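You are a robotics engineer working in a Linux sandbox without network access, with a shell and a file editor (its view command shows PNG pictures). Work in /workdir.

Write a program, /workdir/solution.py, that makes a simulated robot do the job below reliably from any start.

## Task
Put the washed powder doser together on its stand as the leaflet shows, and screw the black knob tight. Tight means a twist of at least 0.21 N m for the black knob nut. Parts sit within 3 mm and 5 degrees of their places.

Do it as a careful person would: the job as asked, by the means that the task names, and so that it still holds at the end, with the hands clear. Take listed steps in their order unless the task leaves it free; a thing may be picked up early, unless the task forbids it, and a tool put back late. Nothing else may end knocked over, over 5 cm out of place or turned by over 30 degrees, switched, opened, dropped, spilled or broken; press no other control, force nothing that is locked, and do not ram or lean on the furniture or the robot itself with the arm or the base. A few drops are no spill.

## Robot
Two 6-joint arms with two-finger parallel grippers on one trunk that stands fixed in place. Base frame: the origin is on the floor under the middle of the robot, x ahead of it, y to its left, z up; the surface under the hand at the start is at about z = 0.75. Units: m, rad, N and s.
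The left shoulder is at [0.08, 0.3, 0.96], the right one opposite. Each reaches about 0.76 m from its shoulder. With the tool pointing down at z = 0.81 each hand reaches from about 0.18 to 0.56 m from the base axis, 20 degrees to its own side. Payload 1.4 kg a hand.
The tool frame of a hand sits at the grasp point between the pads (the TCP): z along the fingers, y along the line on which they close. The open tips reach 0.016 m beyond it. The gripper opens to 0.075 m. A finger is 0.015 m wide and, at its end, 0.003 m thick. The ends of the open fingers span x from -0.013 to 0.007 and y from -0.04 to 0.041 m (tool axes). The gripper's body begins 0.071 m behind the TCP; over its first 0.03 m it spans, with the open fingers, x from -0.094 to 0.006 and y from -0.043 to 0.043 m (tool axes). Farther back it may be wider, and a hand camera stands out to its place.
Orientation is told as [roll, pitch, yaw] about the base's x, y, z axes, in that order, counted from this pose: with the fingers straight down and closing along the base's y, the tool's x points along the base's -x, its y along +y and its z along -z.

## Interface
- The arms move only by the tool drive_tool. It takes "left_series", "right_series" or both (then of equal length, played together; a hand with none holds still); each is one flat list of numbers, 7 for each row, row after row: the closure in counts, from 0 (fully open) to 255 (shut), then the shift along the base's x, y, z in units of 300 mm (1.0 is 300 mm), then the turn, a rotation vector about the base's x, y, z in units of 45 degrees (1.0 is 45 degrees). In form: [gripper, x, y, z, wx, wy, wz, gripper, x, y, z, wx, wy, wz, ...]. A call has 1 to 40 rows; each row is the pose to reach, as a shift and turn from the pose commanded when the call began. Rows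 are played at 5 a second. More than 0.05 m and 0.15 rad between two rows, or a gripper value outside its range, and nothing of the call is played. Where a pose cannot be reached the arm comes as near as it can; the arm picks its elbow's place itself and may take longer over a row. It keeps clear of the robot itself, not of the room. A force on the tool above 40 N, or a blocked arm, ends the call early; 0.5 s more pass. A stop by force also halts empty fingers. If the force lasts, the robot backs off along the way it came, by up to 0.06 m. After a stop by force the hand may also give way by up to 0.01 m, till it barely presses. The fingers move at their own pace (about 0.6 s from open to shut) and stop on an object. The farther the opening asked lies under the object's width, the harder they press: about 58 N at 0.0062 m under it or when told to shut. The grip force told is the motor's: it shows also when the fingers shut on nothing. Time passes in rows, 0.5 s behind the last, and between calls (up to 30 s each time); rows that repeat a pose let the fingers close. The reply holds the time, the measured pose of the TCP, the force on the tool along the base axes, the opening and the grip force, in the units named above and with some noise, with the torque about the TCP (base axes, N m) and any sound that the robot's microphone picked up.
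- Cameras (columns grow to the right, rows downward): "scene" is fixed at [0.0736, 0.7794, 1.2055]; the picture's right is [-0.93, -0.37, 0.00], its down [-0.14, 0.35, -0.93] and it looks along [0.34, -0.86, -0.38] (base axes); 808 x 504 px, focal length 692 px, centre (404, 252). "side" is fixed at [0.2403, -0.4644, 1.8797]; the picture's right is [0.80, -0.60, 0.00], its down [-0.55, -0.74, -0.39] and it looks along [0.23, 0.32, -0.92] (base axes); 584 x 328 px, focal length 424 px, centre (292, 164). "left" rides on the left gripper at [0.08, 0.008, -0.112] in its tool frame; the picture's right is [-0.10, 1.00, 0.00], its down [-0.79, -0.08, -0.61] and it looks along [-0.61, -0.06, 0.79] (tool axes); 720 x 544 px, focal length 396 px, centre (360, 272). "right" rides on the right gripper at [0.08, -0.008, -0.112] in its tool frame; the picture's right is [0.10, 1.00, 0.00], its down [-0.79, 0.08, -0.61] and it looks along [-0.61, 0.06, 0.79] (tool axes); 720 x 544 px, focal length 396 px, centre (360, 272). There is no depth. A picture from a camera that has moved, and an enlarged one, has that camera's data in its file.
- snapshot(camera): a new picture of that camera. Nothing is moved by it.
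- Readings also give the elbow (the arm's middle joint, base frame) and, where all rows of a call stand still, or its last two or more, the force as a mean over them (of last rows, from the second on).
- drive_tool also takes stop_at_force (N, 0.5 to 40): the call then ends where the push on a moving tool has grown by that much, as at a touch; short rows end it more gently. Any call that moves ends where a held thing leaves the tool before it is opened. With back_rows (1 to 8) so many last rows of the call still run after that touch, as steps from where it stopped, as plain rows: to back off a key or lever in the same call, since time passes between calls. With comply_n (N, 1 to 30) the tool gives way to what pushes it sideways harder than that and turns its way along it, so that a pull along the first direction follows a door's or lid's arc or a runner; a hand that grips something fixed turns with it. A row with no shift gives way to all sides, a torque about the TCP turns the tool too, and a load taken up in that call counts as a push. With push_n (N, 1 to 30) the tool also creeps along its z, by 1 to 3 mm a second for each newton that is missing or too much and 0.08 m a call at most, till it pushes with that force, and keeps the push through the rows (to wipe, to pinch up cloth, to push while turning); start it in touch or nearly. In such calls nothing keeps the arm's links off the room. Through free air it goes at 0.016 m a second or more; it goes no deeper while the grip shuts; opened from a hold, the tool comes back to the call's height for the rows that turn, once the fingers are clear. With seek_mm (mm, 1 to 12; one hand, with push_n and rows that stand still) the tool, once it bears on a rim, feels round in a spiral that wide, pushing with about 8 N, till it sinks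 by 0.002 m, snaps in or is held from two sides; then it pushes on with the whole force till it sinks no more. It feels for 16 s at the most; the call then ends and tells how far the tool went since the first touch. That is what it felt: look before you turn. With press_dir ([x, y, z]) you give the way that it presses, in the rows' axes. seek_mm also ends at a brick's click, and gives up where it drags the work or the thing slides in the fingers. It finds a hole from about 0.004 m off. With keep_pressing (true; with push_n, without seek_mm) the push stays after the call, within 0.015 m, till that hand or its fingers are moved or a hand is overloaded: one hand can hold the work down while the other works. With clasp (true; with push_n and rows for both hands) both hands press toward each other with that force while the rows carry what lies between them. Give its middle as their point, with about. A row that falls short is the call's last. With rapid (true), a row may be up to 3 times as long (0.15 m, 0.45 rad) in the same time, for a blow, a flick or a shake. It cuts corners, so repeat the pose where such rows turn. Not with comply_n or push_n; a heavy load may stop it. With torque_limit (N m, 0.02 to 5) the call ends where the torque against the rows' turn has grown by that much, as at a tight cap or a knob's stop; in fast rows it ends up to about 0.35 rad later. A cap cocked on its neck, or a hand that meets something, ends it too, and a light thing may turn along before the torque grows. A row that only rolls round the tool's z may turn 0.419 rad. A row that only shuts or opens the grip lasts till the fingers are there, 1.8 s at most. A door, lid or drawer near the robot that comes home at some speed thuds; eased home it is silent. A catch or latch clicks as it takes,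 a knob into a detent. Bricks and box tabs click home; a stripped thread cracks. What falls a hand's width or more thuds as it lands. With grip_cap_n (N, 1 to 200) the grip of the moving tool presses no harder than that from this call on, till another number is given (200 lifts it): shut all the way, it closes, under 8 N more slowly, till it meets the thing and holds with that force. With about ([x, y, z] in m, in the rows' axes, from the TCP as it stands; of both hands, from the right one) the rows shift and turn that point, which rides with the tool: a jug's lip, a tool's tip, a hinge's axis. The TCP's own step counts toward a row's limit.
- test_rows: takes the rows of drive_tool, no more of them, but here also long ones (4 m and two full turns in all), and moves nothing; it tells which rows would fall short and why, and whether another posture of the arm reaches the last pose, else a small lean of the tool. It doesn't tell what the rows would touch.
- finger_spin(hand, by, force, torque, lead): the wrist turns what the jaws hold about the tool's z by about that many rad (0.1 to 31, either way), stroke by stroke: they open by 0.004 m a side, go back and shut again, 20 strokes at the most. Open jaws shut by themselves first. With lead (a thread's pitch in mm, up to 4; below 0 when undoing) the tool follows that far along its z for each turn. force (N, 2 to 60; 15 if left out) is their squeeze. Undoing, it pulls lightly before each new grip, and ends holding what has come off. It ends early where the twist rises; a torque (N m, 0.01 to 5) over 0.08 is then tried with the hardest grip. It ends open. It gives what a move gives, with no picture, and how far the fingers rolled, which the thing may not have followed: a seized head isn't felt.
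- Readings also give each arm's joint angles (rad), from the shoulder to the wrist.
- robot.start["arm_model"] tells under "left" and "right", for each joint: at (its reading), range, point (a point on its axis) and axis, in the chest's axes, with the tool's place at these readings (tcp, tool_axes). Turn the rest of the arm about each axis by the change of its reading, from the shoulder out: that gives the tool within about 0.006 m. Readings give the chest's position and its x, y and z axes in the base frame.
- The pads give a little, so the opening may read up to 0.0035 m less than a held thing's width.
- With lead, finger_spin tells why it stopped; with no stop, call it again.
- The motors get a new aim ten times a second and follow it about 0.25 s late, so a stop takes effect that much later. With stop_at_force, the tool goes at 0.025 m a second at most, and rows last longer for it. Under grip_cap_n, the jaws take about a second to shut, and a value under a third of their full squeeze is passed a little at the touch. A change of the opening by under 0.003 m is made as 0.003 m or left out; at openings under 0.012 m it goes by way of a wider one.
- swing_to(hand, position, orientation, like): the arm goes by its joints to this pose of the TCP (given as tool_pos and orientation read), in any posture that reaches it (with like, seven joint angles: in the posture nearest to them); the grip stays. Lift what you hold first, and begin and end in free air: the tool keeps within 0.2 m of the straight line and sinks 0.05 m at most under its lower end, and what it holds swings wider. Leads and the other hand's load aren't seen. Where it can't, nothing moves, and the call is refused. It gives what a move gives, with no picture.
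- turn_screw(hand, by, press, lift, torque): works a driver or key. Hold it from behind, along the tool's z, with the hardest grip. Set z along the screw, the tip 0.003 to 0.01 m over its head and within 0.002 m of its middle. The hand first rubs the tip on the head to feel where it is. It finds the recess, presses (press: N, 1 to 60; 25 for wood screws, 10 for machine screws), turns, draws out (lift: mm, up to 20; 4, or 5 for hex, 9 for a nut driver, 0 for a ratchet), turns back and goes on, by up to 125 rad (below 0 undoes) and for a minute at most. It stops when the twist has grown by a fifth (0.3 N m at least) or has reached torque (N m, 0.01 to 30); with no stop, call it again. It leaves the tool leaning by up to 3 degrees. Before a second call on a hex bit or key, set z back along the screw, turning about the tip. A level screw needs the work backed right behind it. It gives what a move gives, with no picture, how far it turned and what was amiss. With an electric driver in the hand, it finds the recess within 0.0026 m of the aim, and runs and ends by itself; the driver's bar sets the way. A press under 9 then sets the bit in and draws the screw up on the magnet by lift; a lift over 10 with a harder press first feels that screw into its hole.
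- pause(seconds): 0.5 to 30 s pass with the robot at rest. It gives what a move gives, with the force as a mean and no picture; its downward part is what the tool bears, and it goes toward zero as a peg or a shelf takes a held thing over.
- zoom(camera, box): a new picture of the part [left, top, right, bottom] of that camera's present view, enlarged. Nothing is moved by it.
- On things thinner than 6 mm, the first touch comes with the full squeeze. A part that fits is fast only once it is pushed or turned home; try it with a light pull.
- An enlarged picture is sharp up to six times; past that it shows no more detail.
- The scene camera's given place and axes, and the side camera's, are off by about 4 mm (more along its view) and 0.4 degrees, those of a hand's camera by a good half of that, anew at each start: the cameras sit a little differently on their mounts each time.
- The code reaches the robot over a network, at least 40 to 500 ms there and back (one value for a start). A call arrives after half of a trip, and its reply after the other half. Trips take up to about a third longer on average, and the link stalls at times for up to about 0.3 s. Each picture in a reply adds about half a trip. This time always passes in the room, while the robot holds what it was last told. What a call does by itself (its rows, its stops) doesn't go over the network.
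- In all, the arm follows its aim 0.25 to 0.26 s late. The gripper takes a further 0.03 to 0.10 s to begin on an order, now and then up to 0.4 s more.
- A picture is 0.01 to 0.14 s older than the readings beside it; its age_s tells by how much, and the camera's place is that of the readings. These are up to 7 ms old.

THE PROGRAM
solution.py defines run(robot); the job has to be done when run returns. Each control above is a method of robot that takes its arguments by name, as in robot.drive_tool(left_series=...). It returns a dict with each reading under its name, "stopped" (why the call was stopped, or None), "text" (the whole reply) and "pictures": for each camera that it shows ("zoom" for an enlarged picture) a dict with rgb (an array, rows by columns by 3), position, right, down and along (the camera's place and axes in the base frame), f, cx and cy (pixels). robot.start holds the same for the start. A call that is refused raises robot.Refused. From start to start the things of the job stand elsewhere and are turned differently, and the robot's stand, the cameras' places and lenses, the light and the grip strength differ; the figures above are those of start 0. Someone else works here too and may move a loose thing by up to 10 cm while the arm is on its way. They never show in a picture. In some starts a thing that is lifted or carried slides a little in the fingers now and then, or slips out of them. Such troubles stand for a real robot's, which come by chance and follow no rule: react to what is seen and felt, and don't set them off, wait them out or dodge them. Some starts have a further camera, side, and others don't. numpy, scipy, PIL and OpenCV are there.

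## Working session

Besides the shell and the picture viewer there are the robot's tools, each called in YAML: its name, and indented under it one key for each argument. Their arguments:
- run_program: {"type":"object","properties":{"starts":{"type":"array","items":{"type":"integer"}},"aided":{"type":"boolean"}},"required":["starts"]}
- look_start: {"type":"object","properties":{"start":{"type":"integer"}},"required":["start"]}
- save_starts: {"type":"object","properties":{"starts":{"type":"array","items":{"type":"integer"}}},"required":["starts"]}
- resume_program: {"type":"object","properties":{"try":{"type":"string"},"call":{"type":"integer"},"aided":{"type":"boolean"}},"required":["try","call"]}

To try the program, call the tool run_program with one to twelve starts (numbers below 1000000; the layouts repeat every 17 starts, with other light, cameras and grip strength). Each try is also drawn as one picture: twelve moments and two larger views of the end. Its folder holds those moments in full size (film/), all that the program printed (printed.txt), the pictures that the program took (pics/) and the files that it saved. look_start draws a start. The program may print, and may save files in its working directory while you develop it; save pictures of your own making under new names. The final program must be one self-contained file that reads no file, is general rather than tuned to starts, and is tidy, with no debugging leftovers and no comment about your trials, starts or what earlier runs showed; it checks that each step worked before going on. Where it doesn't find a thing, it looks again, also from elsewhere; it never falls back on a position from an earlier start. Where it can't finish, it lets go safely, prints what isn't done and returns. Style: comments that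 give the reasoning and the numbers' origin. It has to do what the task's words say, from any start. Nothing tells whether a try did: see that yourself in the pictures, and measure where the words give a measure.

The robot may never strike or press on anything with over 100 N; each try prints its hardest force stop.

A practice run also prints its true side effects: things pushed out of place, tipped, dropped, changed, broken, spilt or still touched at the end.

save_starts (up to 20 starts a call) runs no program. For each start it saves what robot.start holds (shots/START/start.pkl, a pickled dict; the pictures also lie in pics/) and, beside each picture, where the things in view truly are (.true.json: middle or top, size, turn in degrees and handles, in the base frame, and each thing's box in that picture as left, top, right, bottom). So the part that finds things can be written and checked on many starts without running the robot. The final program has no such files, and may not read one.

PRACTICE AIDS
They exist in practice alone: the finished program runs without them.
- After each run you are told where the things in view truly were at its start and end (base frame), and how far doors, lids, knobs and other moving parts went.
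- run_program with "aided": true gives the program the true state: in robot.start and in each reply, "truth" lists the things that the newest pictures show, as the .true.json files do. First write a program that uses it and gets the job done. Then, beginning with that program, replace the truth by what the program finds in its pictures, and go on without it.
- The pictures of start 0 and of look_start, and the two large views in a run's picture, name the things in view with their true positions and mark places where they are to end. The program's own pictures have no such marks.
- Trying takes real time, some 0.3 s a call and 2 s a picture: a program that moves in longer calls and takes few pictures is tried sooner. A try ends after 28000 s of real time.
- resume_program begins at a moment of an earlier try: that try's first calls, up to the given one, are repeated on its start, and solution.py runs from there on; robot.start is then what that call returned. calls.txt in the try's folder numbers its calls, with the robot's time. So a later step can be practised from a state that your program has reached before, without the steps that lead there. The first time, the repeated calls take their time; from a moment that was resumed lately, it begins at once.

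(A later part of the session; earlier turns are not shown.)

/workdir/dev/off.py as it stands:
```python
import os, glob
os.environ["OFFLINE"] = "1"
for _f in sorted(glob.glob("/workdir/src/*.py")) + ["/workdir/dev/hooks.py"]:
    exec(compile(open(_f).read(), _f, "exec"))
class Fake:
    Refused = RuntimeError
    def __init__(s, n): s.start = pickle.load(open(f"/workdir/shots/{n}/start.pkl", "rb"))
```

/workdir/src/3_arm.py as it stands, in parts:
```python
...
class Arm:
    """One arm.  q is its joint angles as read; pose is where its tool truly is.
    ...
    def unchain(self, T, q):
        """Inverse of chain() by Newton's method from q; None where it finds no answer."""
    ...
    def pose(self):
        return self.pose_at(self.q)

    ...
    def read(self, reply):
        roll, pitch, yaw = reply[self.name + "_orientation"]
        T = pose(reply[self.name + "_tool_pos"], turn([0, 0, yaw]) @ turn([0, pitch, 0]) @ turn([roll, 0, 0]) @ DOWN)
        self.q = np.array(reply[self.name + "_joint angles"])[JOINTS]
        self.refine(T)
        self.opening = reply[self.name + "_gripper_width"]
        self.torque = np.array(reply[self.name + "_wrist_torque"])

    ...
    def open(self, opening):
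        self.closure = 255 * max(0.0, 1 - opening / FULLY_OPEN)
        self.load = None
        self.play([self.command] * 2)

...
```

```bash
cd /workdir; ls runs; cat runs/*_start11/log.txt | cut -c1-230
```

```text
002_start1
003_start0
003_start2
004_start5
004_start6
004_start7
005_start0
006_start8
007_start0
007_start11
007_start7
[1 3s]   drive left 7 t=2 [359.7 305.1 977.6] w=74.9 lead [  2.6 -15.4 -11.5  11.9   0.1   0.6] F [ 0.2 -0.2 -0.6] Mz 0.02  
[2 5s]   drive left 11 t=5 [ 329.1  379.7 1019.2] w=74.9 lead [ -4.5 -10.1   9.0 -12.5  -9.1  -8.5] F [ 0.9 -0.2  0.6] Mz 0.06  
[3 8s]   drive right 7 t=8 [ 356.4 -304.7  975.5] w=74.9 lead [ -2.1 -15.4 -15.5  12.9   0.0  -5.6] F [-0.1  0.5 -0.1] Mz 0.02  
[4 10s]   drive right 11 t=11 [ 330.7 -379.6 1021.2] w=74.9 lead [ -6.9 -12.7  13.4 -12.7 -14.0  -7.1] F [ 1.2 -0.1  0.3] Mz -0.01  
[5 13s]   drive left 14 t=15 [ 382.2  159.3 1015.6] w=74.9 lead [ 5.8  6.2 -5.0  7.7 -6.2 -3.7] F [-1.5  0.7  1.0] Mz 0.02  
[6 18s] find_stand left None
[7 21s]   drive left 8 t=21 [ 380.1  160.3 1019.5] w=74.9 lead [ -5.6   4.4  -4.3   7.6 -14.7 -13.5] F [-1.2  1.0 -0.1] Mz 0.01  
[8 25s] find_stand left [ 578.7 -233.9  862.0] yaw -102.1 lean 3.3
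[9 30s]   drive left 19 t=29 [ 435.5 -174.2  967.9] w=74.9 lead [ 4.7  9.3  4.8 -8.6 13.4  8.2] F [-2.0  2.9 -0.7] Mz -0.02  
[10 34s] find_stand left [ 557.5 -230.3  845.5] yaw -101.7 lean 2.6
[11 38s]   drive left 13 t=35 [ 517.3 -110.9  950.7] w=74.9 lead [ -4.8  20.1 -15.8  15.7 -13.1 -11.6] F [-2.6  2.1 -0.9] Mz 0.01  
[12 41s] find_stand left [ 553.4 -227.3  835.2] yaw -104.6 lean 0.6
[13 44s]   drive left 9 t=40 [ 435.1  -85.1 1024.2] w=74.9 lead [  5.0 -17.6   0.2  10.0   7.5   6.3] F [-0.2  1.5 -0.9] Mz -0.07  
[14 46s] find_stand left [ 552.9 -226.6  837.0] yaw -104.3 lean 0.3
[15 51s]   drive left 17 t=47 [360.8 199.3 972.7] w=74.9 lead [ -7.9 -12.6   5.3   9.3   3.7   4.8] F [ 1.4 -0.2 -0.2] Mz -0.01  
[17 54s]   drive left 12 t=51 [443.0 360.2 983.0] w=74.9 lead [ -5.4 -18.9   1.4 -21.1  -8.4  -6.3] F [-0.4  0.6 -1.1] Mz 0.04  
[18 56s] fingers left [-0.2 -3.8 -0.4] 0.92
[19 60s]   drive right 14 t=56 [ 379.6 -159.1 1014.8] w=74.9 lead [ 3.1  6.9 -7.9  4.0 -6.2 -8.4] F [-1.2  0.4 -1.3] Mz 0.01  
[20 64s] find_stand right [ 566.0 -231.2  837.9] yaw -103.1 lean 2.1
[21 68s]   drive right 17 t=65 [ 439.1 -177.4  966.6] w=74.9 lead [  6.3 -10.9   7.9  -9.5  13.3   7.0] F [1.4 0.7 0.3] Mz 0.00  
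[22 72s] find_stand right [ 561.5 -218.8  835.8] yaw -104.0 lean 0.1
[23 76s]   drive right 14 t=71 [ 474.1 -260.4  950.0] w=74.9 lead [ -5.9   9.5  -8.9  -7.9 -13.8  -5.7] F [-2.0  1.0  0.4] Mz 0.01  
[24 80s] find_stand right [ 562.5 -220.8  833.6] yaw -104.0 lean 0.2
[25 84s]   drive right 10 t=78 [ 464.5 -226.4 1024.7] w=74.9 lead [  5.4  10.4 -10.4   8.0  10.0   4.3] F [-2.4 -1.3 -1.4] Mz -0.01  
[26 88s] find_stand right [ 557.8 -221.1  836.0] yaw -103.8 lean 0.3
[27 92s]   drive right 9 t=85 [ 359.0 -200.8  970.5] w=74.9 lead [  7.0 -14.8   8.7   7.4  10.1   4.9] F [2.5 0.8 1.3] Mz 0.01  
[29 95s]   drive right 12 t=89 [ 441.1 -358.4  984.5] w=74.9 lead [ -6.1  -7.5  -7.0 -16.2  -7.7 -11.7] F [-0.8 -0.2 -0.5] Mz -0.01  
[30 96s] fingers right [ 0.7 -1.0  0.1] 0.97
[30 96s] stand [ 559.6 -219.7  835.0] yaw -103.9 lean 0.0 [(array([-10.2,  16.8, -11.6,  51.4,  18.4, -57.2]), array([-0.2, -0.2,  0.0, -1.5,  1.6,  2.2])), (array([  3.7, -11.1,  12.2,  -8.8, -30.0,  28.5]), array([-0.1,  0.2, -0
[30 96s] resid left [-3.6 -2.3  1.9  0.7 -7.0  7.0]
[30 96s] resid left [ 1.3  1.7 -1.8 -0.9 -0.7 -2.2]
[30 96s] resid left [-1.2 -0.9  1.5  4.6  1.4 -1.4]
[30 96s] resid left [-0.1 -0.1 -0.3  2.2  2.5  2.1]
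[30 96s] resid right [ 0.2  0.7 -0.0 -4.5 -2.0 -3.3]
[30 96s] resid right [-0.1  0.3 -0.5 -1.3  0.2  1.0]
[30 96s] resid right [-0.3  0.3  0.6  1.0 -0.1  2.3]
[30 96s] resid right [ 0.2 -0.5 -0.5  3.4  0.2 -1.2]
[31 99s]   drive right 12 t=93 [ 559.8 -220.3  949.5] w=74.9 lead [ 3.0 11.6  8.0 -6.4  3.5  1.6] F [ 0.2 -0.8  0.5] Mz 0.08  
[32 100s]   drive right 3 t=95 [ 557.6 -221.5  950.7] w=74.9 lead [ -2.2 -20.8  -8.6  -2.0  -5.5  -4.2] F [-0.4  0.0 -1.2] Mz -0.02  
[33 101s]   drive right 3 t=96 [ 561.1 -219.4  957.8] w=74.9 lead [  5.3 -18.7  12.3 -14.7   4.4   3.0] F [ 1.3 -0.1 -0.1] Mz 0.00  
[34 102s]   drive right 3 t=98 [ 559.0 -220.5  954.0] w=74.9 lead [-2.0 10.9  5.8  7.6 -8.8 -5.4] F [-0.3  0.4  0.2] Mz -0.04  
[35 103s]   drive right 3 t=99 [ 559.3 -218.5  954.3] w=74.9 lead [  2.6   9.0 -10.9   2.6   0.8   3.9] F [-1.0 -0.9 -0.3] Mz 0.01  
[36 104s]   drive right 3 t=101 [ 560.2 -220.0  955.8] w=74.9 lead [ -3.4 -19.0  11.0 -15.4  -8.5  -3.9] F [ 1.9 -0.1 -0.5] Mz -0.01  
[37 105s]   drive right 3 t=102 [ 560.2 -218.3  956.3] w=74.9 lead [  1.8 -16.3   5.8  -3.1   5.0   5.0] F [2.1 0.2 0.9] Mz 0.04  
[37 105s] settle right 5 [-0.6 -1.4 -1.3 -2.9  9.4 -2.1]
[38 106s]   drive right 4 t=104 [ 558.8 -221.3  943.3] w=74.9 lead [-3.0 14.9  3.8 -6.7  3.3 -4.1] F [-0.7  0.1  0.1] Mz 0.02  
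[39 107s]   drive right 3 t=106 [ 559.6 -217.7  941.9] w=74.9 lead [  1.9  10.7  -9.6 -11.3  -3.5   3.5] F [-1.9  0.2 -0.6] Mz 0.01  
[40 108s]   drive right 3 t=107 [ 560.3 -220.6  942.6] w=74.9 lead [ -2.1 -20.5  10.4 -12.8   9.3  -6.8] F [ 1.0  1.1 -0.6] Mz -0.05  
[41 109s]   drive right 3 t=109 [ 560.1 -219.0  943.6] w=74.9 lead [  2.5 -21.1  13.3 -14.2   9.6  -6.9] F [1.4 0.0 0.7] Mz 0.02  
[42 110s]   drive right 3 t=110 [ 559.5 -221.0  943.7] w=74.9 lead [ -1.5 -17.8   9.7 -11.0   6.6  -7.4] F [2.1 0.1 0.2] Mz 0.01  
[43 110s]   drive right 3 t=112 [ 558.5 -218.4  942.9] w=74.9 lead [  1.0  14.1 -12.1   6.8  -4.7  -7.3] F [-0.5  0.2  0.0] Mz 0.03  
[43 110s] settle right 5 [ 1.1 -1.3  0.1 -0.2 -0.2 -3.3]
[44 111s]   drive right 3 t=113 [ 561.0 -220.8  941.7] w=74.9 lead [ -2.0  13.5 -13.2  -7.3   6.4  -4.6] F [-1.9  0.0 -0.5] Mz 0.00  
[45 112s]   drive right 3 t=115 [ 560.1 -217.5  942.5] w=74.9 lead [ -1.5 -14.9 -10.1   3.3  -3.3   3.3] F [-0.5  0.4 -1.2] Mz 0.06  
[46 113s]   drive right 3 t=116 [ 561.6 -221.0  942.8] w=74.9 lead [ -3.0  12.7  12.2 -14.3   5.9   2.2] F [0.1 0.5 1.1] Mz 0.02  
[47 114s]   drive right 3 t=118 [ 561.3 -219.3  943.2] w=74.9 lead [  0.8 -15.0  12.8 -10.9  -2.5  -7.1] F [ 0.4  0.9 -0.1] Mz -0.05  
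[48 115s]   drive right 3 t=119 [ 558.8 -220.0  939.0] w=74.9 lead [-0.3 12.6  6.9  3.3  4.3  1.6] F [1.1 0.5 0.0] Mz 0.01  
[49 116s]   drive right 3 t=121 [ 560.1 -220.5  941.1] w=74.9 lead [ -1.7 -15.2 -14.7 -11.4  -5.1  -4.3] F [-0.9  0.2 -0.4] Mz -0.03  
[49 116s] settle right 5 [ 0.6  0.8  0.9  3.0 -1.4 -1.2]
[50 117s]   drive right 3 t=122 [ 561.5 -218.5  943.3] w=74.9 lead [  2.0 -15.7   9.4  -7.8   4.7   5.9] F [ 1.5 -0.5  0.0] Mz 0.01  
[51 118s]   drive right 3 t=124 [ 559.2 -218.9  940.6] w=74.9 lead [  3.1 -15.4   9.2   4.8   6.4   1.9] F [ 1.5  0.6 -0.5] Mz 0.03  
[52 119s]   drive right 3 t=126 [ 560.4 -218.5  941.3] w=74.9 lead [  3.6  10.3  -7.2 -10.8   8.5  -7.5] F [-2.0 -0.6  0.9] Mz 0.01  
[53 120s]   drive right 3 t=127 [ 560.0 -218.3  941.9] w=74.9 lead [  3.1 -16.8  13.3  -9.8   8.7  -8.6] F [2.5 0.0 1.2] Mz 0.00  
[54 121s]   drive right 3 t=129 [ 557.9 -219.7  938.2] w=74.9 lead [ 1.1 10.8  6.5  4.8 10.1 -6.8] F [-0.2 -0.4  0.3] Mz -0.02  
[55 122s]   drive right 3 t=130 [ 560.4 -219.3  941.4] w=74.9 lead [  4.0   9.5 -10.4 -10.4   3.7   2.4] F [-1.9 -0.3  0.1] Mz 0.00  
[55 122s] settle right 5 [-0.7  0.6 -0.4  3.5  1.6  4.4]
[56 122s]   drive right 3 t=132 [ 559.0 -220.3  940.2] w=74.9 lead [ -2.2 -19.7  10.0  -9.8 -11.9  -7.6] F [ 1.3 -0.3 -0.1] Mz -0.05  
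[57 123s]   drive right 3 t=133 [ 558.0 -221.2  941.4] w=74.9 lead [ -2.1 -16.2   6.3   6.2 -13.5  -7.1] F [1.8 0.3 0.2] Mz -0.04  
[58 124s]   drive right 3 t=135 [ 558.0 -220.2  941.1] w=74.9 lead [ -2.9  13.2 -14.2   4.2 -12.7   1.2] F [-1.0  0.1 -0.4] Mz 0.00  
[59 125s]   drive right 3 t=136 [ 559.0 -220.6  942.0] w=74.9 lead [ -3.0  14.6 -14.0  -8.7  -1.2  -5.8] F [-1.0  0.0  0.8] Mz 0.03  
[60 126s]   drive right 3 t=138 [ 558.4 -220.6  940.2] w=74.9 lead [-3.3 13.5  5.4  4.5 -1.6  1.0] F [-1.3  0.2  0.9] Mz 0.02  
[61 127s]   drive right 3 t=139 [ 561.6 -219.6  945.7] w=74.9 lead [ -3.1 -13.2  -6.3  -3.3  -7.0  -5.0] F [0.6 0.2 0.0] Mz 0.00  
[61 127s] settle right 5 [-3.0 -1.1 -4.7 -3.3 14.6 -5.3]
[62 128s]   drive right 4 t=141 [ 556.1 -220.6  927.7] w=74.9 lead [-3.0 14.1  7.6 -8.5  7.2  2.7] F [-1.4 -0.3  0.0] Mz 0.02  
[63 129s]   drive right 3 t=142 [ 559.8 -221.4  933.2] w=74.9 lead [ -2.2 -12.7  -4.8 -12.4   4.5   2.4] F [ 0.8  0.5 -1.2] Mz -0.02  
[64 130s]   drive right 3 t=144 [ 559.6 -220.3  932.3] w=74.9 lead [ -0.4  14.7  15.1 -10.9  -8.8  -4.8] F [-0.3  0.6  0.9] Mz -0.03  
[65 131s]   drive right 3 t=146 [ 557.8 -221.4  928.6] w=74.9 lead [-2.9 13.4  7.8  8.3 -7.6  4.1] F [ 0.3 -0.4  0.7] Mz 0.00  
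[66 132s]   drive right 3 t=147 [ 557.5 -220.7  929.9] w=74.9 lead [ -0.4 -12.5 -10.4   2.4   1.1   3.1] F [-0.9 -0.5 -1.5] Mz -0.01  
[67 133s]   drive right 3 t=149 [ 558.9 -220.9  931.1] w=74.9 lead [ -3.3  13.7  -6.8 -15.9  -8.1  -3.0] F [-1.2 -0.5  0.4] Mz 0.00  
[67 133s] settle right 5 [-0.2  0.2 -0.1  0.8 -1.9 -1.5]
[68 134s]   drive right 3 t=150 [ 561.8 -219.4  930.3] w=74.9 lead [ -0.6  12.9 -11.1  -7.9   1.5   5.4] F [ 0.4  0.1 -0.3] Mz 0.03  
[69 135s]   drive right 3 t=152 [ 561.3 -219.9  930.4] w=74.9 lead [ -2.4 -14.3 -12.7   7.4  -3.8   5.9] F [-0.4  0.7 -0.3] Mz -0.01  
[70 136s]   drive right 3 t=153 [ 562.1 -219.4  931.8] w=74.9 lead [  1.3 -14.4  -9.7   5.2   7.1   5.3] F [-0.7 -0.1 -0.8] Mz -0.01  
[71 137s]   drive right 3 t=155 [ 562.4 -219.2  931.8] w=74.9 lead [ -0.8 -14.4   7.8  -4.3   3.5  -2.0] F [ 2.0 -0.1 -0.4] Mz 0.03  
[72 138s]   drive right 3 t=156 [ 560.8 -219.8  930.4] w=74.9 lead [ -1.1 -14.4  -7.8   1.1  -2.1   3.9] F [-0.7  0.1 -1.7] Mz 0.01  
[73 138s]   drive right 3 t=158 [ 561.0 -219.3  930.6] w=74.9 lead [  2.5 -14.4  10.7 -16.4  10.4  -1.8] F [ 1.7 -0.3  0.1] Mz 0.00  
[73 138s] settle right 5 [ 0.7 -0.4  0.4  0.1 -4.1 -4.1]
[74 140s]   drive right 4 t=160 [ 561.6 -219.1  943.5] w=74.9 lead [ -0.1 -16.3 -11.1   3.8   5.2   2.1] F [ 0.3  0.5 -1.1] Mz -0.01  
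[75 141s]   drive right 3 t=161 [ 561.5 -220.4  944.9] w=74.9 lead [  1.2 -16.4  -9.7   0.1   0.4  -5.5] F [-1.0  1.3 -1.0] Mz 0.00  
[76 141s]   drive right 3 t=163 [ 562.7 -218.7  946.9] w=74.9 lead [  3.1 -15.2   9.6  -8.7   7.4  -5.7] F [ 1.5 -0.4  0.3] Mz -0.01  
[77 142s]   drive right 3 t=164 [ 560.9 -220.5  943.7] w=74.9 lead [ 0.6 11.7  5.0  6.8  6.8 -5.6] F [-0.4 -0.4  0.3] Mz 0.04  
[78 143s]   drive right 3 t=166 [ 561.6 -219.1  945.4] w=74.9 lead [ 3.9 10.7 -6.4 -2.3  4.2 -2.1] F [-0.8 -0.6 -0.4] Mz -0.05  
[79 144s]   drive right 3 t=167 [ 562.6 -220.4  946.4] w=74.9 lead [  1.3 -16.5  13.4 -16.8  10.1   3.3] F [ 1.3  0.8 -0.2] Mz 0.01  
[79 144s] settle right 5 [-0.9  0.7 -1.4  2.0  3.4  0.8]
[80 145s]   drive right 3 t=169 [ 560.2 -218.8  944.2] w=74.9 lead [  2.4 -20.0  14.7 -14.6   0.5   4.1] F [ 1.6  0.4 -0.5] Mz -0.03  
[81 146s]   drive right 3 t=170 [ 558.4 -219.4  944.3] w=74.9 lead [ -2.5 -17.2   9.1   0.8  -1.7  -1.3] F [2.8 0.6 0.3] Mz -0.01  
[82 147s]   drive right 3 t=172 [ 558.7 -221.0  943.6] w=74.9 lead [ -0.4  11.5 -14.5   4.1  -0.8  -3.8] F [-1.2 -0.2 -1.0] Mz 0.00  
[83 148s]   drive right 3 t=173 [ 560.9 -219.6  946.8] w=74.9 lead [  3.2  11.6 -10.8   5.5   6.7   6.9] F [-1.1 -0.6  0.3] Mz -0.01  
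[84 149s]   drive right 3 t=175 [ 559.0 -220.5  944.3] w=74.9 lead [-0.3 10.9  8.1 -2.7  2.8  2.6] F [-0.3 -1.2  0.2] Mz 0.00  
[85 150s]   drive right 3 t=176 [ 561.0 -218.8  946.9] w=74.9 lead [  0.8 -15.8  10.1 -11.5  -4.0  -3.3] F [1.7 0.3 0.0] Mz 0.01  
[85 150s] settle right 5 [-1.4 -0.9 -1.9  0.9  8.3 -0.2]
```

```bash
cd /workdir/dev && python3 - <<'E'
exec(open('off.py').read())
L=pickle.load(open('../runs/005_start0/log.pkl','rb'))
a=Arm(Fake(0),'right');q0=None
for tag,n,cp,cR,r in L[:112]:
    if n!='right' or tag=='pic':continue
    a.read(r);qc=a.unchain(pose(cp,cR),a.q)
    if tag=='wait':q0=qc
    if q0 is not None: print(tag[:8].ljust(8),'cmd',(qc-q0)*1000,'\tq',(a.q-q0)*1000,'\tp',(a.pose[:3,3]-cp)*1000)
E
for s in 0 7; do grep -E "settle|resid|stand|fingers" ../runs/007_start$s/log.txt | cut -c1-250; done
```

```text
wait     cmd [0.0 0.0 0.0 0.0 0.0 0.0] 	q [ -3.0 -15.5   3.4   0.6  -6.9   7.1] 	p [-0.8 -0.6  6.9]
step0    cmd [ -1.7   9.2 -15.2   5.9  -1.1  -1.3] 	q [-3.0 -7.6 -3.8  0.0 -6.9  7.1] 	p [-1.3  0.1  5.5]
step0    cmd [ -3.3  18.6 -30.8  12.0  -2.1  -2.5] 	q [ -4.2   3.4 -22.6   6.8  -7.6   6.1] 	p [-0.9  0.5  5.8]
step0    cmd [ -5.0  28.1 -46.6  18.3  -3.2  -3.8] 	q [ -6.2  16.2 -45.0  16.3  -8.3   3.1] 	p [-0.2  0.4  6.1]
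step0    cmd [ -6.6  37.8 -62.8  24.8  -4.2  -5.1] 	q [ -6.8  22.9 -55.0  19.7  -7.3   1.9] 	p [-0.8  0.4  5.8]
step0    cmd [ -8.2  47.6 -79.3  31.4  -5.3  -6.3] 	q [ -8.2  33.6 -73.8  27.7  -8.2   0.9] 	p [-0.7  0.6  6.0]
step0    cmd [ -9.8  57.6 -96.2  38.2  -6.3  -7.5] 	q [ -8.7  45.0 -91.4  32.0  -7.7  -1.1] 	p [-0.2  1.2  5.9]
step0    cmd [ -8.2  47.6 -79.3  31.4  -5.3  -6.3] 	q [ -8.2  43.8 -90.3  32.0  -7.4  -0.8] 	p [1.5 1.3 6.1]
step0    cmd [ -6.6  37.8 -62.8  24.8  -4.2  -5.1] 	q [ -8.5  45.8 -80.9  34.7  -8.6  -1.9] 	p [1.4 0.4 1.2]
step0    cmd [ -5.0  28.1 -46.6  18.3  -3.2  -3.8] 	q [ -6.9  46.1 -60.6  33.2  -7.7  -1.4] 	p [-0.2 -0.3 -6.3]
step0    cmd [ -3.3  18.6 -30.8  12.0  -2.1  -2.5] 	q [ -7.1  41.7 -46.1  30.1  -7.6  -0.6] 	p [-0.2 -1.3 -8.9]
step0    cmd [ -1.7   9.2 -15.2   5.9  -1.1  -1.3] 	q [ -5.1  33.6 -31.4  25.5  -8.7  -0.5] 	p [-0.5 -0.9 -9.4]
step0    cmd [ 0.0 -0.0  0.0 -0.0  0.0  0.0] 	q [ -4.0  29.5 -24.8  25.0  -7.1   0.5] 	p [ 0.2 -1.0 -9.6]
step0    cmd [ 1.7 -9.1 15.0 -5.8  1.1  1.3] 	q [-3.2 17.0 -5.1 17.8 -6.9 -0.5] 	p [-0.2 -1.7 -9.3]
step0    cmd [  3.4 -18.1  29.6 -11.4   2.2   2.6] 	q [-2.4  5.3 13.9  8.5 -6.3  0.1] 	p [-0.1 -2.1 -9.0]
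step0    cmd [  5.1 -27.0  44.1 -16.9   3.3   3.9] 	q [ 0.7 -5.0 32.9 -0.0 -4.6  0.9] 	p [-0.6 -1.6 -9.5]
step0    cmd [  6.8 -35.8  58.3 -22.3   4.4   5.2] 	q [  2.4 -15.3  49.2  -6.1  -4.8   0.7] 	p [-0.9 -1.6 -9.4]
step0    cmd [  8.5 -44.5  72.3 -27.5   5.5   6.5] 	q [  3.1 -19.1  54.2  -5.3  -5.1   0.5] 	p [-0.2 -1.7 -9.3]
step0    cmd [ 10.3 -53.0  86.0 -32.6   6.6   7.9] 	q [  4.7 -31.1  71.4 -12.4  -4.0   1.7] 	p [-0.4 -1.9 -8.5]
step0    cmd [  8.5 -44.5  72.3 -27.5   5.5   6.5] 	q [  4.4 -29.3  69.5 -10.4  -4.3   1.6] 	p [-2.4 -2.0 -9.0]
step0    cmd [  6.8 -35.8  58.3 -22.3   4.4   5.2] 	q [  3.8 -29.4  69.7 -10.5  -4.7   1.0] 	p [-4.3 -2.3 -9.0]
step0    cmd [  5.1 -27.0  44.1 -16.9   3.3   3.9] 	q [  3.5 -30.8  54.8 -15.2  -5.1   0.7] 	p [-2.5 -0.7 -2.2]
step0    cmd [  3.4 -18.1  29.6 -11.4   2.2   2.6] 	q [  2.2 -32.0  41.7 -17.1  -5.9   0.6] 	p [-1.5 -0.0  3.5]
step0    cmd [ 1.7 -9.1 15.0 -5.8  1.1  1.3] 	q [  1.2 -23.9  21.9  -9.3  -6.3  -0.3] 	p [-1.1  0.5  5.7]
step0    cmd [-0.0  0.0 -0.0  0.0  0.0 -0.0] 	q [ -0.4 -11.4   3.0  -2.0  -8.1  -0.0] 	p [-0.7  0.9  5.2]
step1    cmd [ 3.8  4.1 -6.8  2.8  2.4  2.9] 	q [ 1.8 -8.7 -0.4 -3.2 -5.8  0.1] 	p [-0.2  0.1  5.2]
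step1    cmd [  7.6   8.3 -13.8   5.7   4.9   5.8] 	q [  3.2  -3.0 -11.5   2.1  -6.2  -0.4] 	p [ 0.5 -0.7  5.6]
step1    cmd [ 11.3  12.6 -20.8   8.6   7.3   8.7] 	q [  5.4   3.9 -22.8   6.6  -4.8   1.3] 	p [ 1.3 -1.2  5.6]
step1    cmd [ 15.1  16.9 -28.0  11.7   9.7  11.6] 	q [ 11.6   7.0 -26.9   9.7  -3.9   3.8] 	p [ 0.1 -0.0  5.1]
step1    cmd [ 18.8  21.3 -35.3  14.7  12.1  14.4] 	q [ 12.3  10.8 -33.4  10.2  -5.3   4.3] 	p [ 0.9 -0.9  5.4]
step1    cmd [ 22.5  25.7 -42.7  17.9  14.5  17.3] 	q [ 18.9  12.9 -40.0  15.1   0.4  10.8] 	p [-0.1  0.0  6.2]
step1    cmd [ 18.8  21.3 -35.3  14.7  12.1  14.4] 	q [ 16.7  14.9 -43.3  16.3  -1.1   9.1] 	p [0.7 1.2 6.2]
step1    cmd [ 15.1  16.9 -28.0  11.7   9.7  11.6] 	q [ 14.4  13.0 -40.9  15.7  -2.9   8.1] 	p [0.8 2.1 6.4]
step1    cmd [ 11.3  12.6 -20.8   8.6   7.3   8.7] 	q [ 12.7  13.7 -32.3  16.3  -4.7   7.3] 	p [-0.5  2.7  2.7]
step1    cmd [  7.6   8.3 -13.8   5.7   4.9   5.8] 	q [ 10.4  13.1 -31.2  15.9  -4.8   7.1] 	p [-0.1  3.5  2.7]
step1    cmd [ 3.8  4.1 -6.8  2.8  2.4  2.9] 	q [  7.2  12.8 -18.9  12.9  -2.8   8.2] 	p [-0.9  2.9 -1.4]
step1    cmd [-0.0  0.0 -0.0  0.0  0.0 -0.0] 	q [  3.7  14.2 -13.0  14.6  -4.3   7.4] 	p [-1.6  2.7 -4.5]
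step1    cmd [-3.8 -4.1  6.7 -2.8 -2.4 -2.9] 	q [ -1.1  13.7 -12.0  14.1  -3.3   3.7] 	p [-0.5  1.9 -4.6]
step1    cmd [-7.6 -8.1 13.3 -5.5 -4.9 -5.8] 	q [-6.0 12.5  0.3  9.9 -5.8  0.2] 	p [-1.0  1.0 -8.0]
step1    cmd [-11.4 -12.0  19.8  -8.1  -7.4  -8.8] 	q [-9.4 12.1  4.4  9.2 -6.7 -3.1] 	p [-0.9  1.0 -9.2]
step1    cmd [-15.3 -15.9  26.1 -10.7  -9.8 -11.7] 	q [-13.7   7.8   8.0   8.9  -7.3  -6.5] 	p [-0.6  0.5 -8.2]
step1    cmd [-19.1 -19.7  32.4 -13.2 -12.3 -14.7] 	q [-16.1   6.2  12.1   7.4  -6.9  -8.4] 	p [-0.5  0.9 -8.7]
step1    cmd [-23.0 -23.5  38.6 -15.7 -14.8 -17.6] 	q [-19.7   2.1  19.4   4.2  -9.1 -11.2] 	p [-0.6  1.0 -8.8]
step1    cmd [-19.1 -19.7  32.4 -13.2 -12.3 -14.7] 	q [-18.4   2.8  17.4   5.6  -6.3 -10.2] 	p [-0.6 -0.7 -8.6]
step1    cmd [-15.3 -15.9  26.1 -10.7  -9.8 -11.7] 	q [-16.2   2.0  18.7   5.1  -5.5  -9.2] 	p [-1.2 -1.7 -8.6]
step1    cmd [-11.4 -12.0  19.8  -8.1  -7.4  -8.8] 	q [-15.1   2.5  17.5   5.7  -7.1 -10.0] 	p [-1.4 -2.9 -8.5]
step1    cmd [-7.6 -8.1 13.3 -5.5 -4.9 -5.8] 	q [-13.2   1.7  20.3   3.7  -5.9  -8.4] 	p [-1.9 -4.1 -8.9]
step1    cmd [-3.8 -4.1  6.7 -2.8 -2.4 -2.9] 	q [-9.0  2.6  8.7  6.5 -4.8 -7.8] 	p [-1.1 -3.4 -5.4]
step1    cmd [ 0.0  0.0 -0.0  0.0  0.0  0.0] 	q [-4.6  4.0  5.3  6.5 -4.2 -6.0] 	p [-1.4 -2.9 -4.9]
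step2    cmd [ 0.0  0.6 -8.9  8.3  0.0  0.0] 	q [-4.2  2.9 -3.8  7.7 -3.6 -6.0] 	p [-0.0 -2.2 -3.1]
step2    cmd [ -0.0   1.3 -18.0  16.7  -0.0  -0.0] 	q [ -3.9   1.7 -15.0  13.2  -3.1  -6.0] 	p [ 0.9 -1.7 -0.9]
step2    cmd [  0.0   2.1 -27.3  25.2   0.0   0.0] 	q [ -5.1   2.0 -25.7  21.5  -5.8  -7.0] 	p [ 1.3 -1.8 -0.1]
step2    cmd [  0.0   3.0 -36.7  33.7   0.0   0.0] 	q [ -4.9   2.2 -35.9  30.4  -5.6  -6.9] 	p [ 1.3 -1.7  0.5]
step2    cmd [  0.0   3.9 -46.3  42.3   0.0   0.0] 	q [ -4.8  -1.3 -38.6  37.6  -5.6  -6.8] 	p [ 0.3 -2.1  0.5]
step2    cmd [  0.0   5.0 -56.0  51.0   0.0   0.0] 	q [ -5.0   1.4 -51.7  47.0  -5.7  -7.0] 	p [ 0.8 -2.0  0.8]
step2    cmd [  0.0   3.9 -46.3  42.3   0.0   0.0] 	q [ -5.0   1.4 -51.7  47.0  -5.7  -7.0] 	p [ 0.8 -2.0  2.8]
step2    cmd [ -0.0   3.0 -36.7  33.7   0.0  -0.0] 	q [ -4.9   2.1 -52.8  47.5  -5.6  -6.9] 	p [ 0.9 -1.9  4.8]
step2    cmd [ -0.0   2.1 -27.3  25.2   0.0  -0.0] 	q [ -4.9   2.7 -46.2  43.2  -5.7  -6.8] 	p [ 0.6 -2.0  4.5]
step2    cmd [ -0.0   1.3 -18.0  16.7  -0.0  -0.0] 	q [ -5.0   1.0 -39.5  36.3  -5.7  -7.0] 	p [ 0.8 -2.0  5.8]
step2    cmd [ 0.0  0.6 -8.9  8.3  0.0  0.0] 	q [ -4.1   1.2 -24.2  27.8  -3.5  -6.0] 	p [-0.3 -2.3  3.0]
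step2    cmd [ 0.0  0.0 -0.0  0.0  0.0  0.0] 	q [ -4.3   4.4 -18.5  20.9  -3.7  -6.1] 	p [ 0.1 -2.2  2.0]
step2    cmd [ 0.0 -0.5  8.8 -8.3  0.0  0.0] 	q [ -4.4   4.3 -12.0  14.4  -5.7  -6.2] 	p [ 0.1 -1.9  2.4]
step2    cmd [  0.0  -0.9  17.4 -16.5   0.0   0.0] 	q [-3.9  2.9  2.2  1.6 -5.4 -5.8] 	p [-0.1 -1.7  1.4]
step2    cmd [  0.0  -1.3  25.9 -24.6   0.0  -0.0] 	q [-4.9  2.7 16.5 -7.5 -6.3 -6.4] 	p [-0.8 -2.5 -0.7]
step2    cmd [  0.0  -1.6  34.3 -32.8  -0.0  -0.0] 	q [ -6.1   2.9  29.0 -18.3  -6.5  -6.5] 	p [-0.8 -3.2 -2.2]
step2    cmd [  0.0  -1.7  42.5 -40.8   0.0   0.0] 	q [ -3.8   4.2  33.3 -23.6  -3.6  -5.5] 	p [-0.9 -2.3 -1.8]
step2    cmd [  0.0  -1.9  50.7 -48.8   0.0   0.0] 	q [ -3.6   3.7  42.6 -34.4  -3.5  -5.4] 	p [-0.6 -2.1 -1.7]
step2    cmd [  0.0  -1.7  42.5 -40.8   0.0   0.0] 	q [ -3.6   5.4  38.9 -30.4  -3.5  -5.3] 	p [-0.7 -2.1 -3.7]
step2    cmd [  0.0  -1.6  34.3 -32.8   0.0   0.0] 	q [ -3.5   4.9  39.2 -30.3  -3.5  -5.2] 	p [-0.8 -2.1 -5.6]
step2    cmd [  0.0  -1.3  25.9 -24.6   0.0   0.0] 	q [ -3.5   2.8  42.8 -33.8  -3.3  -5.3] 	p [-0.8 -2.1 -7.4]
step2    cmd [  0.0  -0.9  17.4 -16.5   0.0   0.0] 	q [ -4.0   2.2  27.4 -25.9  -5.3  -6.0] 	p [ 0.6 -1.5 -4.3]
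step2    cmd [ 0.0 -0.5  8.8 -8.3  0.0  0.0] 	q [ -4.1   4.6  16.7 -15.5  -5.5  -6.0] 	p [ 0.6 -1.5 -4.8]
step2    cmd [ 0.0  0.0 -0.0  0.0  0.0  0.0] 	q [-3.7  2.3  9.5 -8.0 -5.1 -5.7] 	p [ 0.4 -1.4 -3.8]
away     cmd [ -15.9   34.9 -173.4  138.1  -10.3  -12.2] 	q [ -12.0   23.3 -171.8  129.1   -7.0   -7.6] 	p [0.3 2.2 6.7]
back     cmd [ 0.0 -0.0  0.0 -0.0  0.0  0.0] 	q [ -4.0  27.1 -13.5  19.2  -4.0  -4.1] 	p [ -0.5  -2.1 -11.8]
away     cmd [-51.2 -18.2 -35.9  53.1 -32.9 -39.2] 	q [-49.0   8.2 -37.7  51.7 -24.1 -32.6] 	p [  1.1   0.4 -13.2]
back     cmd [ 0.0  0.0 -0.0  0.0  0.0 -0.0] 	q [ -3.8  11.1 -16.9  14.4 -10.4  -5.6] 	p [ 0.6 -0.4 -1.4]
away     cmd [  11.4  143.2 -196.3   53.5    7.3    8.7] 	q [   5.4  129.9 -186.7   39.4   -7.9   -0.4] 	p [ 1.7 -0.8  5.6]
back     cmd [-0.0 -0.0  0.0 -0.0 -0.0 -0.0] 	q [  3.7  35.5 -21.6  20.9  -6.2  -0.4] 	p [ -1.2   2.8 -13.5]
away     cmd [  -2.8 -138.6  216.2  -77.7   -1.8   -2.1] 	q [   0.3 -109.9  191.3  -56.7   -6.1    1.2] 	p [ 0.1  2.7 -7.8]
back     cmd [-0.0  0.0 -0.0  0.0  0.0 -0.0] 	q [  0.7 -10.0   4.6 -12.0  -8.3  -1.0] 	p [0.7 2.2 5.1]
away     cmd [  18.3 -114.3  238.4 -123.4   11.8   14.0] 	q [  11.8  -92.2  225.0 -104.8   -0.8    5.7] 	p [-0.2 -2.0 -8.6]
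back     cmd [ 0.0  0.0 -0.0  0.0  0.0  0.0] 	q [  2.1 -12.1   4.2  -7.4  -4.9   3.2] 	p [-0.3  2.2  5.8]
dither0. cmd [ 0.0  0.0 -0.0  0.0  0.0  0.0] 	q [-0.1  9.4 -4.6  7.1 -2.3 -0.3] 	p [-0.6  0.1 -4.2]
away     cmd [ -13.8 -126.7  240.5 -114.3   -8.9  -10.6] 	q [ -10.4 -105.2  226.6  -98.5   -4.5   -3.3] 	p [-0.8  1.2 -7.6]
back     cmd [-0.0 -0.0  0.0 -0.0 -0.0 -0.0] 	q [ -4.4 -17.0  12.5 -13.5  -1.0  -1.8] 	p [ 1.1 -2.1  6.1]
dither0. cmd [ 0.0  0.0 -0.0  0.0  0.0  0.0] 	q [-1.6  9.1 -6.8  9.6 -3.0  0.0] 	p [-0.4 -0.6 -3.5]
away     cmd [  41.6  117.6 -186.0   70.1   26.7   31.9] 	q [  37.3  102.6 -185.9   61.2   16.1   26.3] 	p [ 2.0 -0.1  9.4]
back     cmd [-0.0 -0.0  0.0 -0.0 -0.0 -0.0] 	q [  4.1  36.2 -24.2  25.4   6.5   7.1] 	p [ -1.0   1.2 -13.4]
dither0. cmd [ 0.0  0.0 -0.0  0.0  0.0  0.0] 	q [ 0.4  7.4 -2.7  5.5  2.9 -1.5] 	p [-0.4 -0.5 -3.6]
away     cmd [ -44.5  111.5 -215.6  103.2  -28.7  -34.1] 	q [ -43.0   91.9 -194.8   86.1  -21.5  -28.6] 	p [-0.3 -0.2  5.2]
back     cmd [ 0.0 -0.0  0.0 -0.0  0.0  0.0] 	q [ -3.8  15.8  -1.3  12.1 -10.5  -6.6] 	p [-1.8 -1.5 -9.4]
dither0. cmd [ 0.0  0.0 -0.0  0.0  0.0  0.0] 	q [-0.7 10.5 -5.2  8.4 -6.7 -0.7] 	p [-0.9  0.4 -4.7]
away     cmd [ -14.1  111.5 -112.9    1.0   -9.1  -10.8] 	q [ -10.5  101.2 -109.9   -0.8   -8.1   -4.5] 	p [-1.0  2.0  4.8]
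back     cmd [ 0.0 -0.0  0.0 -0.0  0.0  0.0] 	q [ -4.4  25.7 -12.0   9.1  -5.6  -3.3] 	p [  1.2  -1.3 -10.4]
dither0. cmd [ 0.0  0.0 -0.0  0.0  0.0  0.0] 	q [-2.1  8.6 -5.7 11.0 -3.4 -0.2] 	p [-0.8 -1.0 -3.8]
away     cmd [  -2.9 -136.0  190.8  -55.0   -1.9   -2.3] 	q [  -4.2 -114.3  174.7  -36.6   -5.2   -1.5] 	p [-0.1 -0.2 -7.2]
back     cmd [-0.0 -0.0  0.0 -0.0 -0.0 -0.0] 	q [ -3.6 -19.8   7.1 -12.5  -4.8  -2.3] 	p [ 1.4 -0.8  9.5]
dither0. cmd [ 0.0  0.0  0.0 -0.0  0.0  0.0] 	q [ 0.0  9.7  5.6  3.6 -1.6  0.0] 	p [-1.8 -0.5 -7.7]
away     cmd [  13.7 -133.3  229.8  -95.9    8.8   10.5] 	q [   6.2 -121.1  230.8  -84.7   -1.9    2.7] 	p [-1.4 -3.4 -7.9]
back     cmd [ 0.0 -0.0  0.0 -0.0  0.0  0.0] 	q [  1.1 -30.1  23.7 -17.8  -3.1   2.1] 	p [-1.7  0.6  9.4]
dither0. cmd [ 0.0  0.0 -0.0  0.0  0.0  0.0] 	q [ 0.3  5.3  4.9  4.7 -4.5 -1.5] 	p [-2.1 -0.0 -5.2]
away     cmd [  -1.9  167.0 -349.8  182.7   -1.2   -1.5] 	q [  -2.3  159.5 -341.0  176.3   -4.6   -1.2] 	p [-0.3  0.3  1.8]
back     cmd [ 0.0 -0.0  0.0 -0.0  0.0  0.0] 	q [  0.2  18.0 -14.4  14.4  -1.4   0.1] 	p [-0.2  0.3 -6.0]
dither0. cmd [ 0.0  0.0 -0.0  0.0  0.0  0.0] 	q [-0.2  7.0 -2.9  8.8 -3.4 -0.4] 	p [-1.3 -0.1 -3.7]
look     cmd [ -86.1 -198.6  228.8  181.3 -213.7 -361.6] 	q [ -82.1 -179.5  223.2  172.7 -207.7 -354.9] 	p [ 2.7  2.2 -6.1]
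look     cmd [   3.9  109.1 -211.6  384.1  -72.0 -117.3] 	q [  -0.2   96.1 -202.6  374.1  -81.1 -128.0] 	p [ 1.1 -0.7  4.2]
[6 15s] find_stand left [577.8 -60.5 823.4] yaw -89.6 lean 1.7
[8 24s] find_stand left [582.4 -73.1 841.9] yaw -89.4 lean 1.0
[10 34s] find_stand left [583.9 -72.7 835.5] yaw -91.3 lean 0.1
[12 41s] find_stand left [581.1 -74.0 836.9] yaw -91.1 lean 0.1
[16 51s] fingers left [ 1.8  0.9 -3.4] 0.94
[18 58s] find_stand right [587.8 -60.7 849.3] yaw -91.3 lean 3.6
[20 66s] find_stand right [577.3 -89.1 838.0] yaw -92.8 lean 0.5
[22 75s] find_stand right [577.2 -88.5 835.2] yaw -92.6 lean 0.1
[24 83s] find_stand right [574.4 -88.2 835.0] yaw -92.5 lean 0.2
[28 91s] fingers right [-0.4  1.0  4.0] 0.96
[28 91s] stand [573.3 -91.4 835.0] yaw -92.6 lean 0.0 [(array([ 28.0,   6.0,  -8.2, -21.5, -22.0, -24.2]), array([-0.3, -0.2,  0.1, -2.1, -0.6,  1.2])), (array([-38.4,   1.4,   6.1,  52.3,   2.3, -22.1]), array([-0.1,  0.2,  0.3,  1.0,  3.9, -1.1]))]
[28 91s] resid left [-1.0 -0.6  3.1  0.4 -1.9  6.0]
[28 91s] resid left [ 0.6  1.7 -0.7  1.0  2.1 -2.3]
[28 91s] resid left [-1.1 -1.1 -0.0  1.0 -0.7 -3.1]
[28 91s] resid left [ 0.4 -0.4 -0.4  0.9  1.8  0.9]
[28 91s] resid right [-0.2  0.3  0.9 -0.7 -0.9 -3.7]
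[28 91s] resid right [ 0.5 -0.8 -0.1  0.3  1.7  0.9]
[28 91s] resid right [-0.4  1.2  0.3 -1.7 -0.4  2.3]
[28 91s] resid right [-0.2 -1.2 -0.7  2.4  0.2  0.6]
[35 99s] settle right 5 [-1.3  1.6 -0.1  0.5  1.1  5.8]
[41 105s] settle right 5 [-1.7  0.5 -2.1  0.6  5.4  3.3]
[47 110s] settle right 5 [ 0.6  0.9  1.1 -0.5 -0.3 -0.8]
[53 116s] settle right 5 [ 0.7 -1.0  0.1  0.5 -2.0 -1.8]
[56 118s] settle right 3 [ 0.1  0.1 -0.1 -0.4 -0.2  0.2]
[62 124s] settle right 5 [-0.8 -0.0  0.7 -3.1  2.0 -2.3]
[68 129s] settle right 5 [-0.7  0.9 -1.5  2.0  2.7 -3.1]
[74 134s] settle right 5 [0.2 0.2 0.4 1.6 0.5 0.5]
[80 140s] settle right 5 [ 0.8  1.7 -0.4 -1.4 -2.7 -0.3]
[6 16s] find_stand left [600.7  41.9 846.1] yaw -77.2 lean 1.9
[8 23s] find_stand left [594.5  55.1 833.8] yaw -76.4 lean 0.8
[10 34s] find_stand left [596.4  60.0 835.5] yaw -75.9 lean 0.4
[12 43s] find_stand left [593.3  60.3 838.3] yaw -75.5 lean 0.1
[16 52s] fingers left [ 1.2 -0.6 -4.0] 0.92
[18 60s] find_stand right [592.6  37.8 821.8] yaw -77.4 lean 3.3
[20 67s] find_stand right [591.7  68.1 838.8] yaw -75.4 lean 1.1
[22 74s] find_stand right [604.0  53.4 834.5] yaw -75.1 lean 0.7
[24 80s] find_stand right [599.2  55.7 837.1] yaw -74.8 lean 0.1
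[28 88s] fingers right [ 4.4 -4.2 -5.9] 0.85
[28 88s] stand [602.6  66.0 835.0] yaw -74.5 lean 0.0 [(array([-14.2,  -1.8,   5.4,  21.4,  28.5,  17.8]), array([-0.4, -0.2,  0.1,  0.7,  1.5, -0.1])), (array([ 30.9,   2.7,  -6.2, -40.2,  17.4, -35.0]), array([-0.4,  0.3, -0.1,  0.4,  0.7, -1.9]))]
[28 88s] resid left [-0.7 -1.3  1.7  0.3 -0.2  6.1]
[28 88s] resid left [ 0.0  1.5 -0.7  0.5 -0.3 -3.7]
[28 88s] resid left [-0.5 -1.0  0.6  2.1  0.9 -1.8]
[28 88s] resid left [ 0.6  0.3 -0.4 -0.7  1.6  1.3]
[28 88s] resid right [-1.8  1.3  2.1  2.3 -2.2 -7.3]
[28 88s] resid right [ 0.2 -0.9 -1.2 -2.2  0.5  0.3]
[28 88s] resid right [-0.9  0.6  1.0 -3.9  0.7  1.7]
[28 88s] resid right [ 0.7  1.6 -0.2 -1.6  1.9 -1.7]
[35 97s] settle right 5 [ 2.5 -0.8  4.4  4.9 -5.8 -4.3]
[41 103s] settle right 5 [ 0.5 -1.4 -0.1 -6.0  1.8 -2.7]
[47 108s] settle right 5 [-0.2 -1.2 -3.7 -3.4  3.3 -0.6]
[53 113s] settle right 5 [ 1.2  0.8 -0.5  4.7 -5.9  1.7]
[59 118s] settle right 5 [ 0.5 -0.8  1.3  4.3  0.8 -0.2]
[65 123s] settle right 5 [-0.5 -1.3 -1.9 -6.6  7.1 -9.2]
[71 128s] settle right 5 [-0.1 -0.8 -0.5  0.3 -0.4 -2.0]
[77 133s] settle right 5 [ 1.0 -0.6 -1.5 -0.7  0.2 -1.8]
[83 138s] settle right 5 [-2.4 -1.3 -7.0 -9.1 16.2  3.9]
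```

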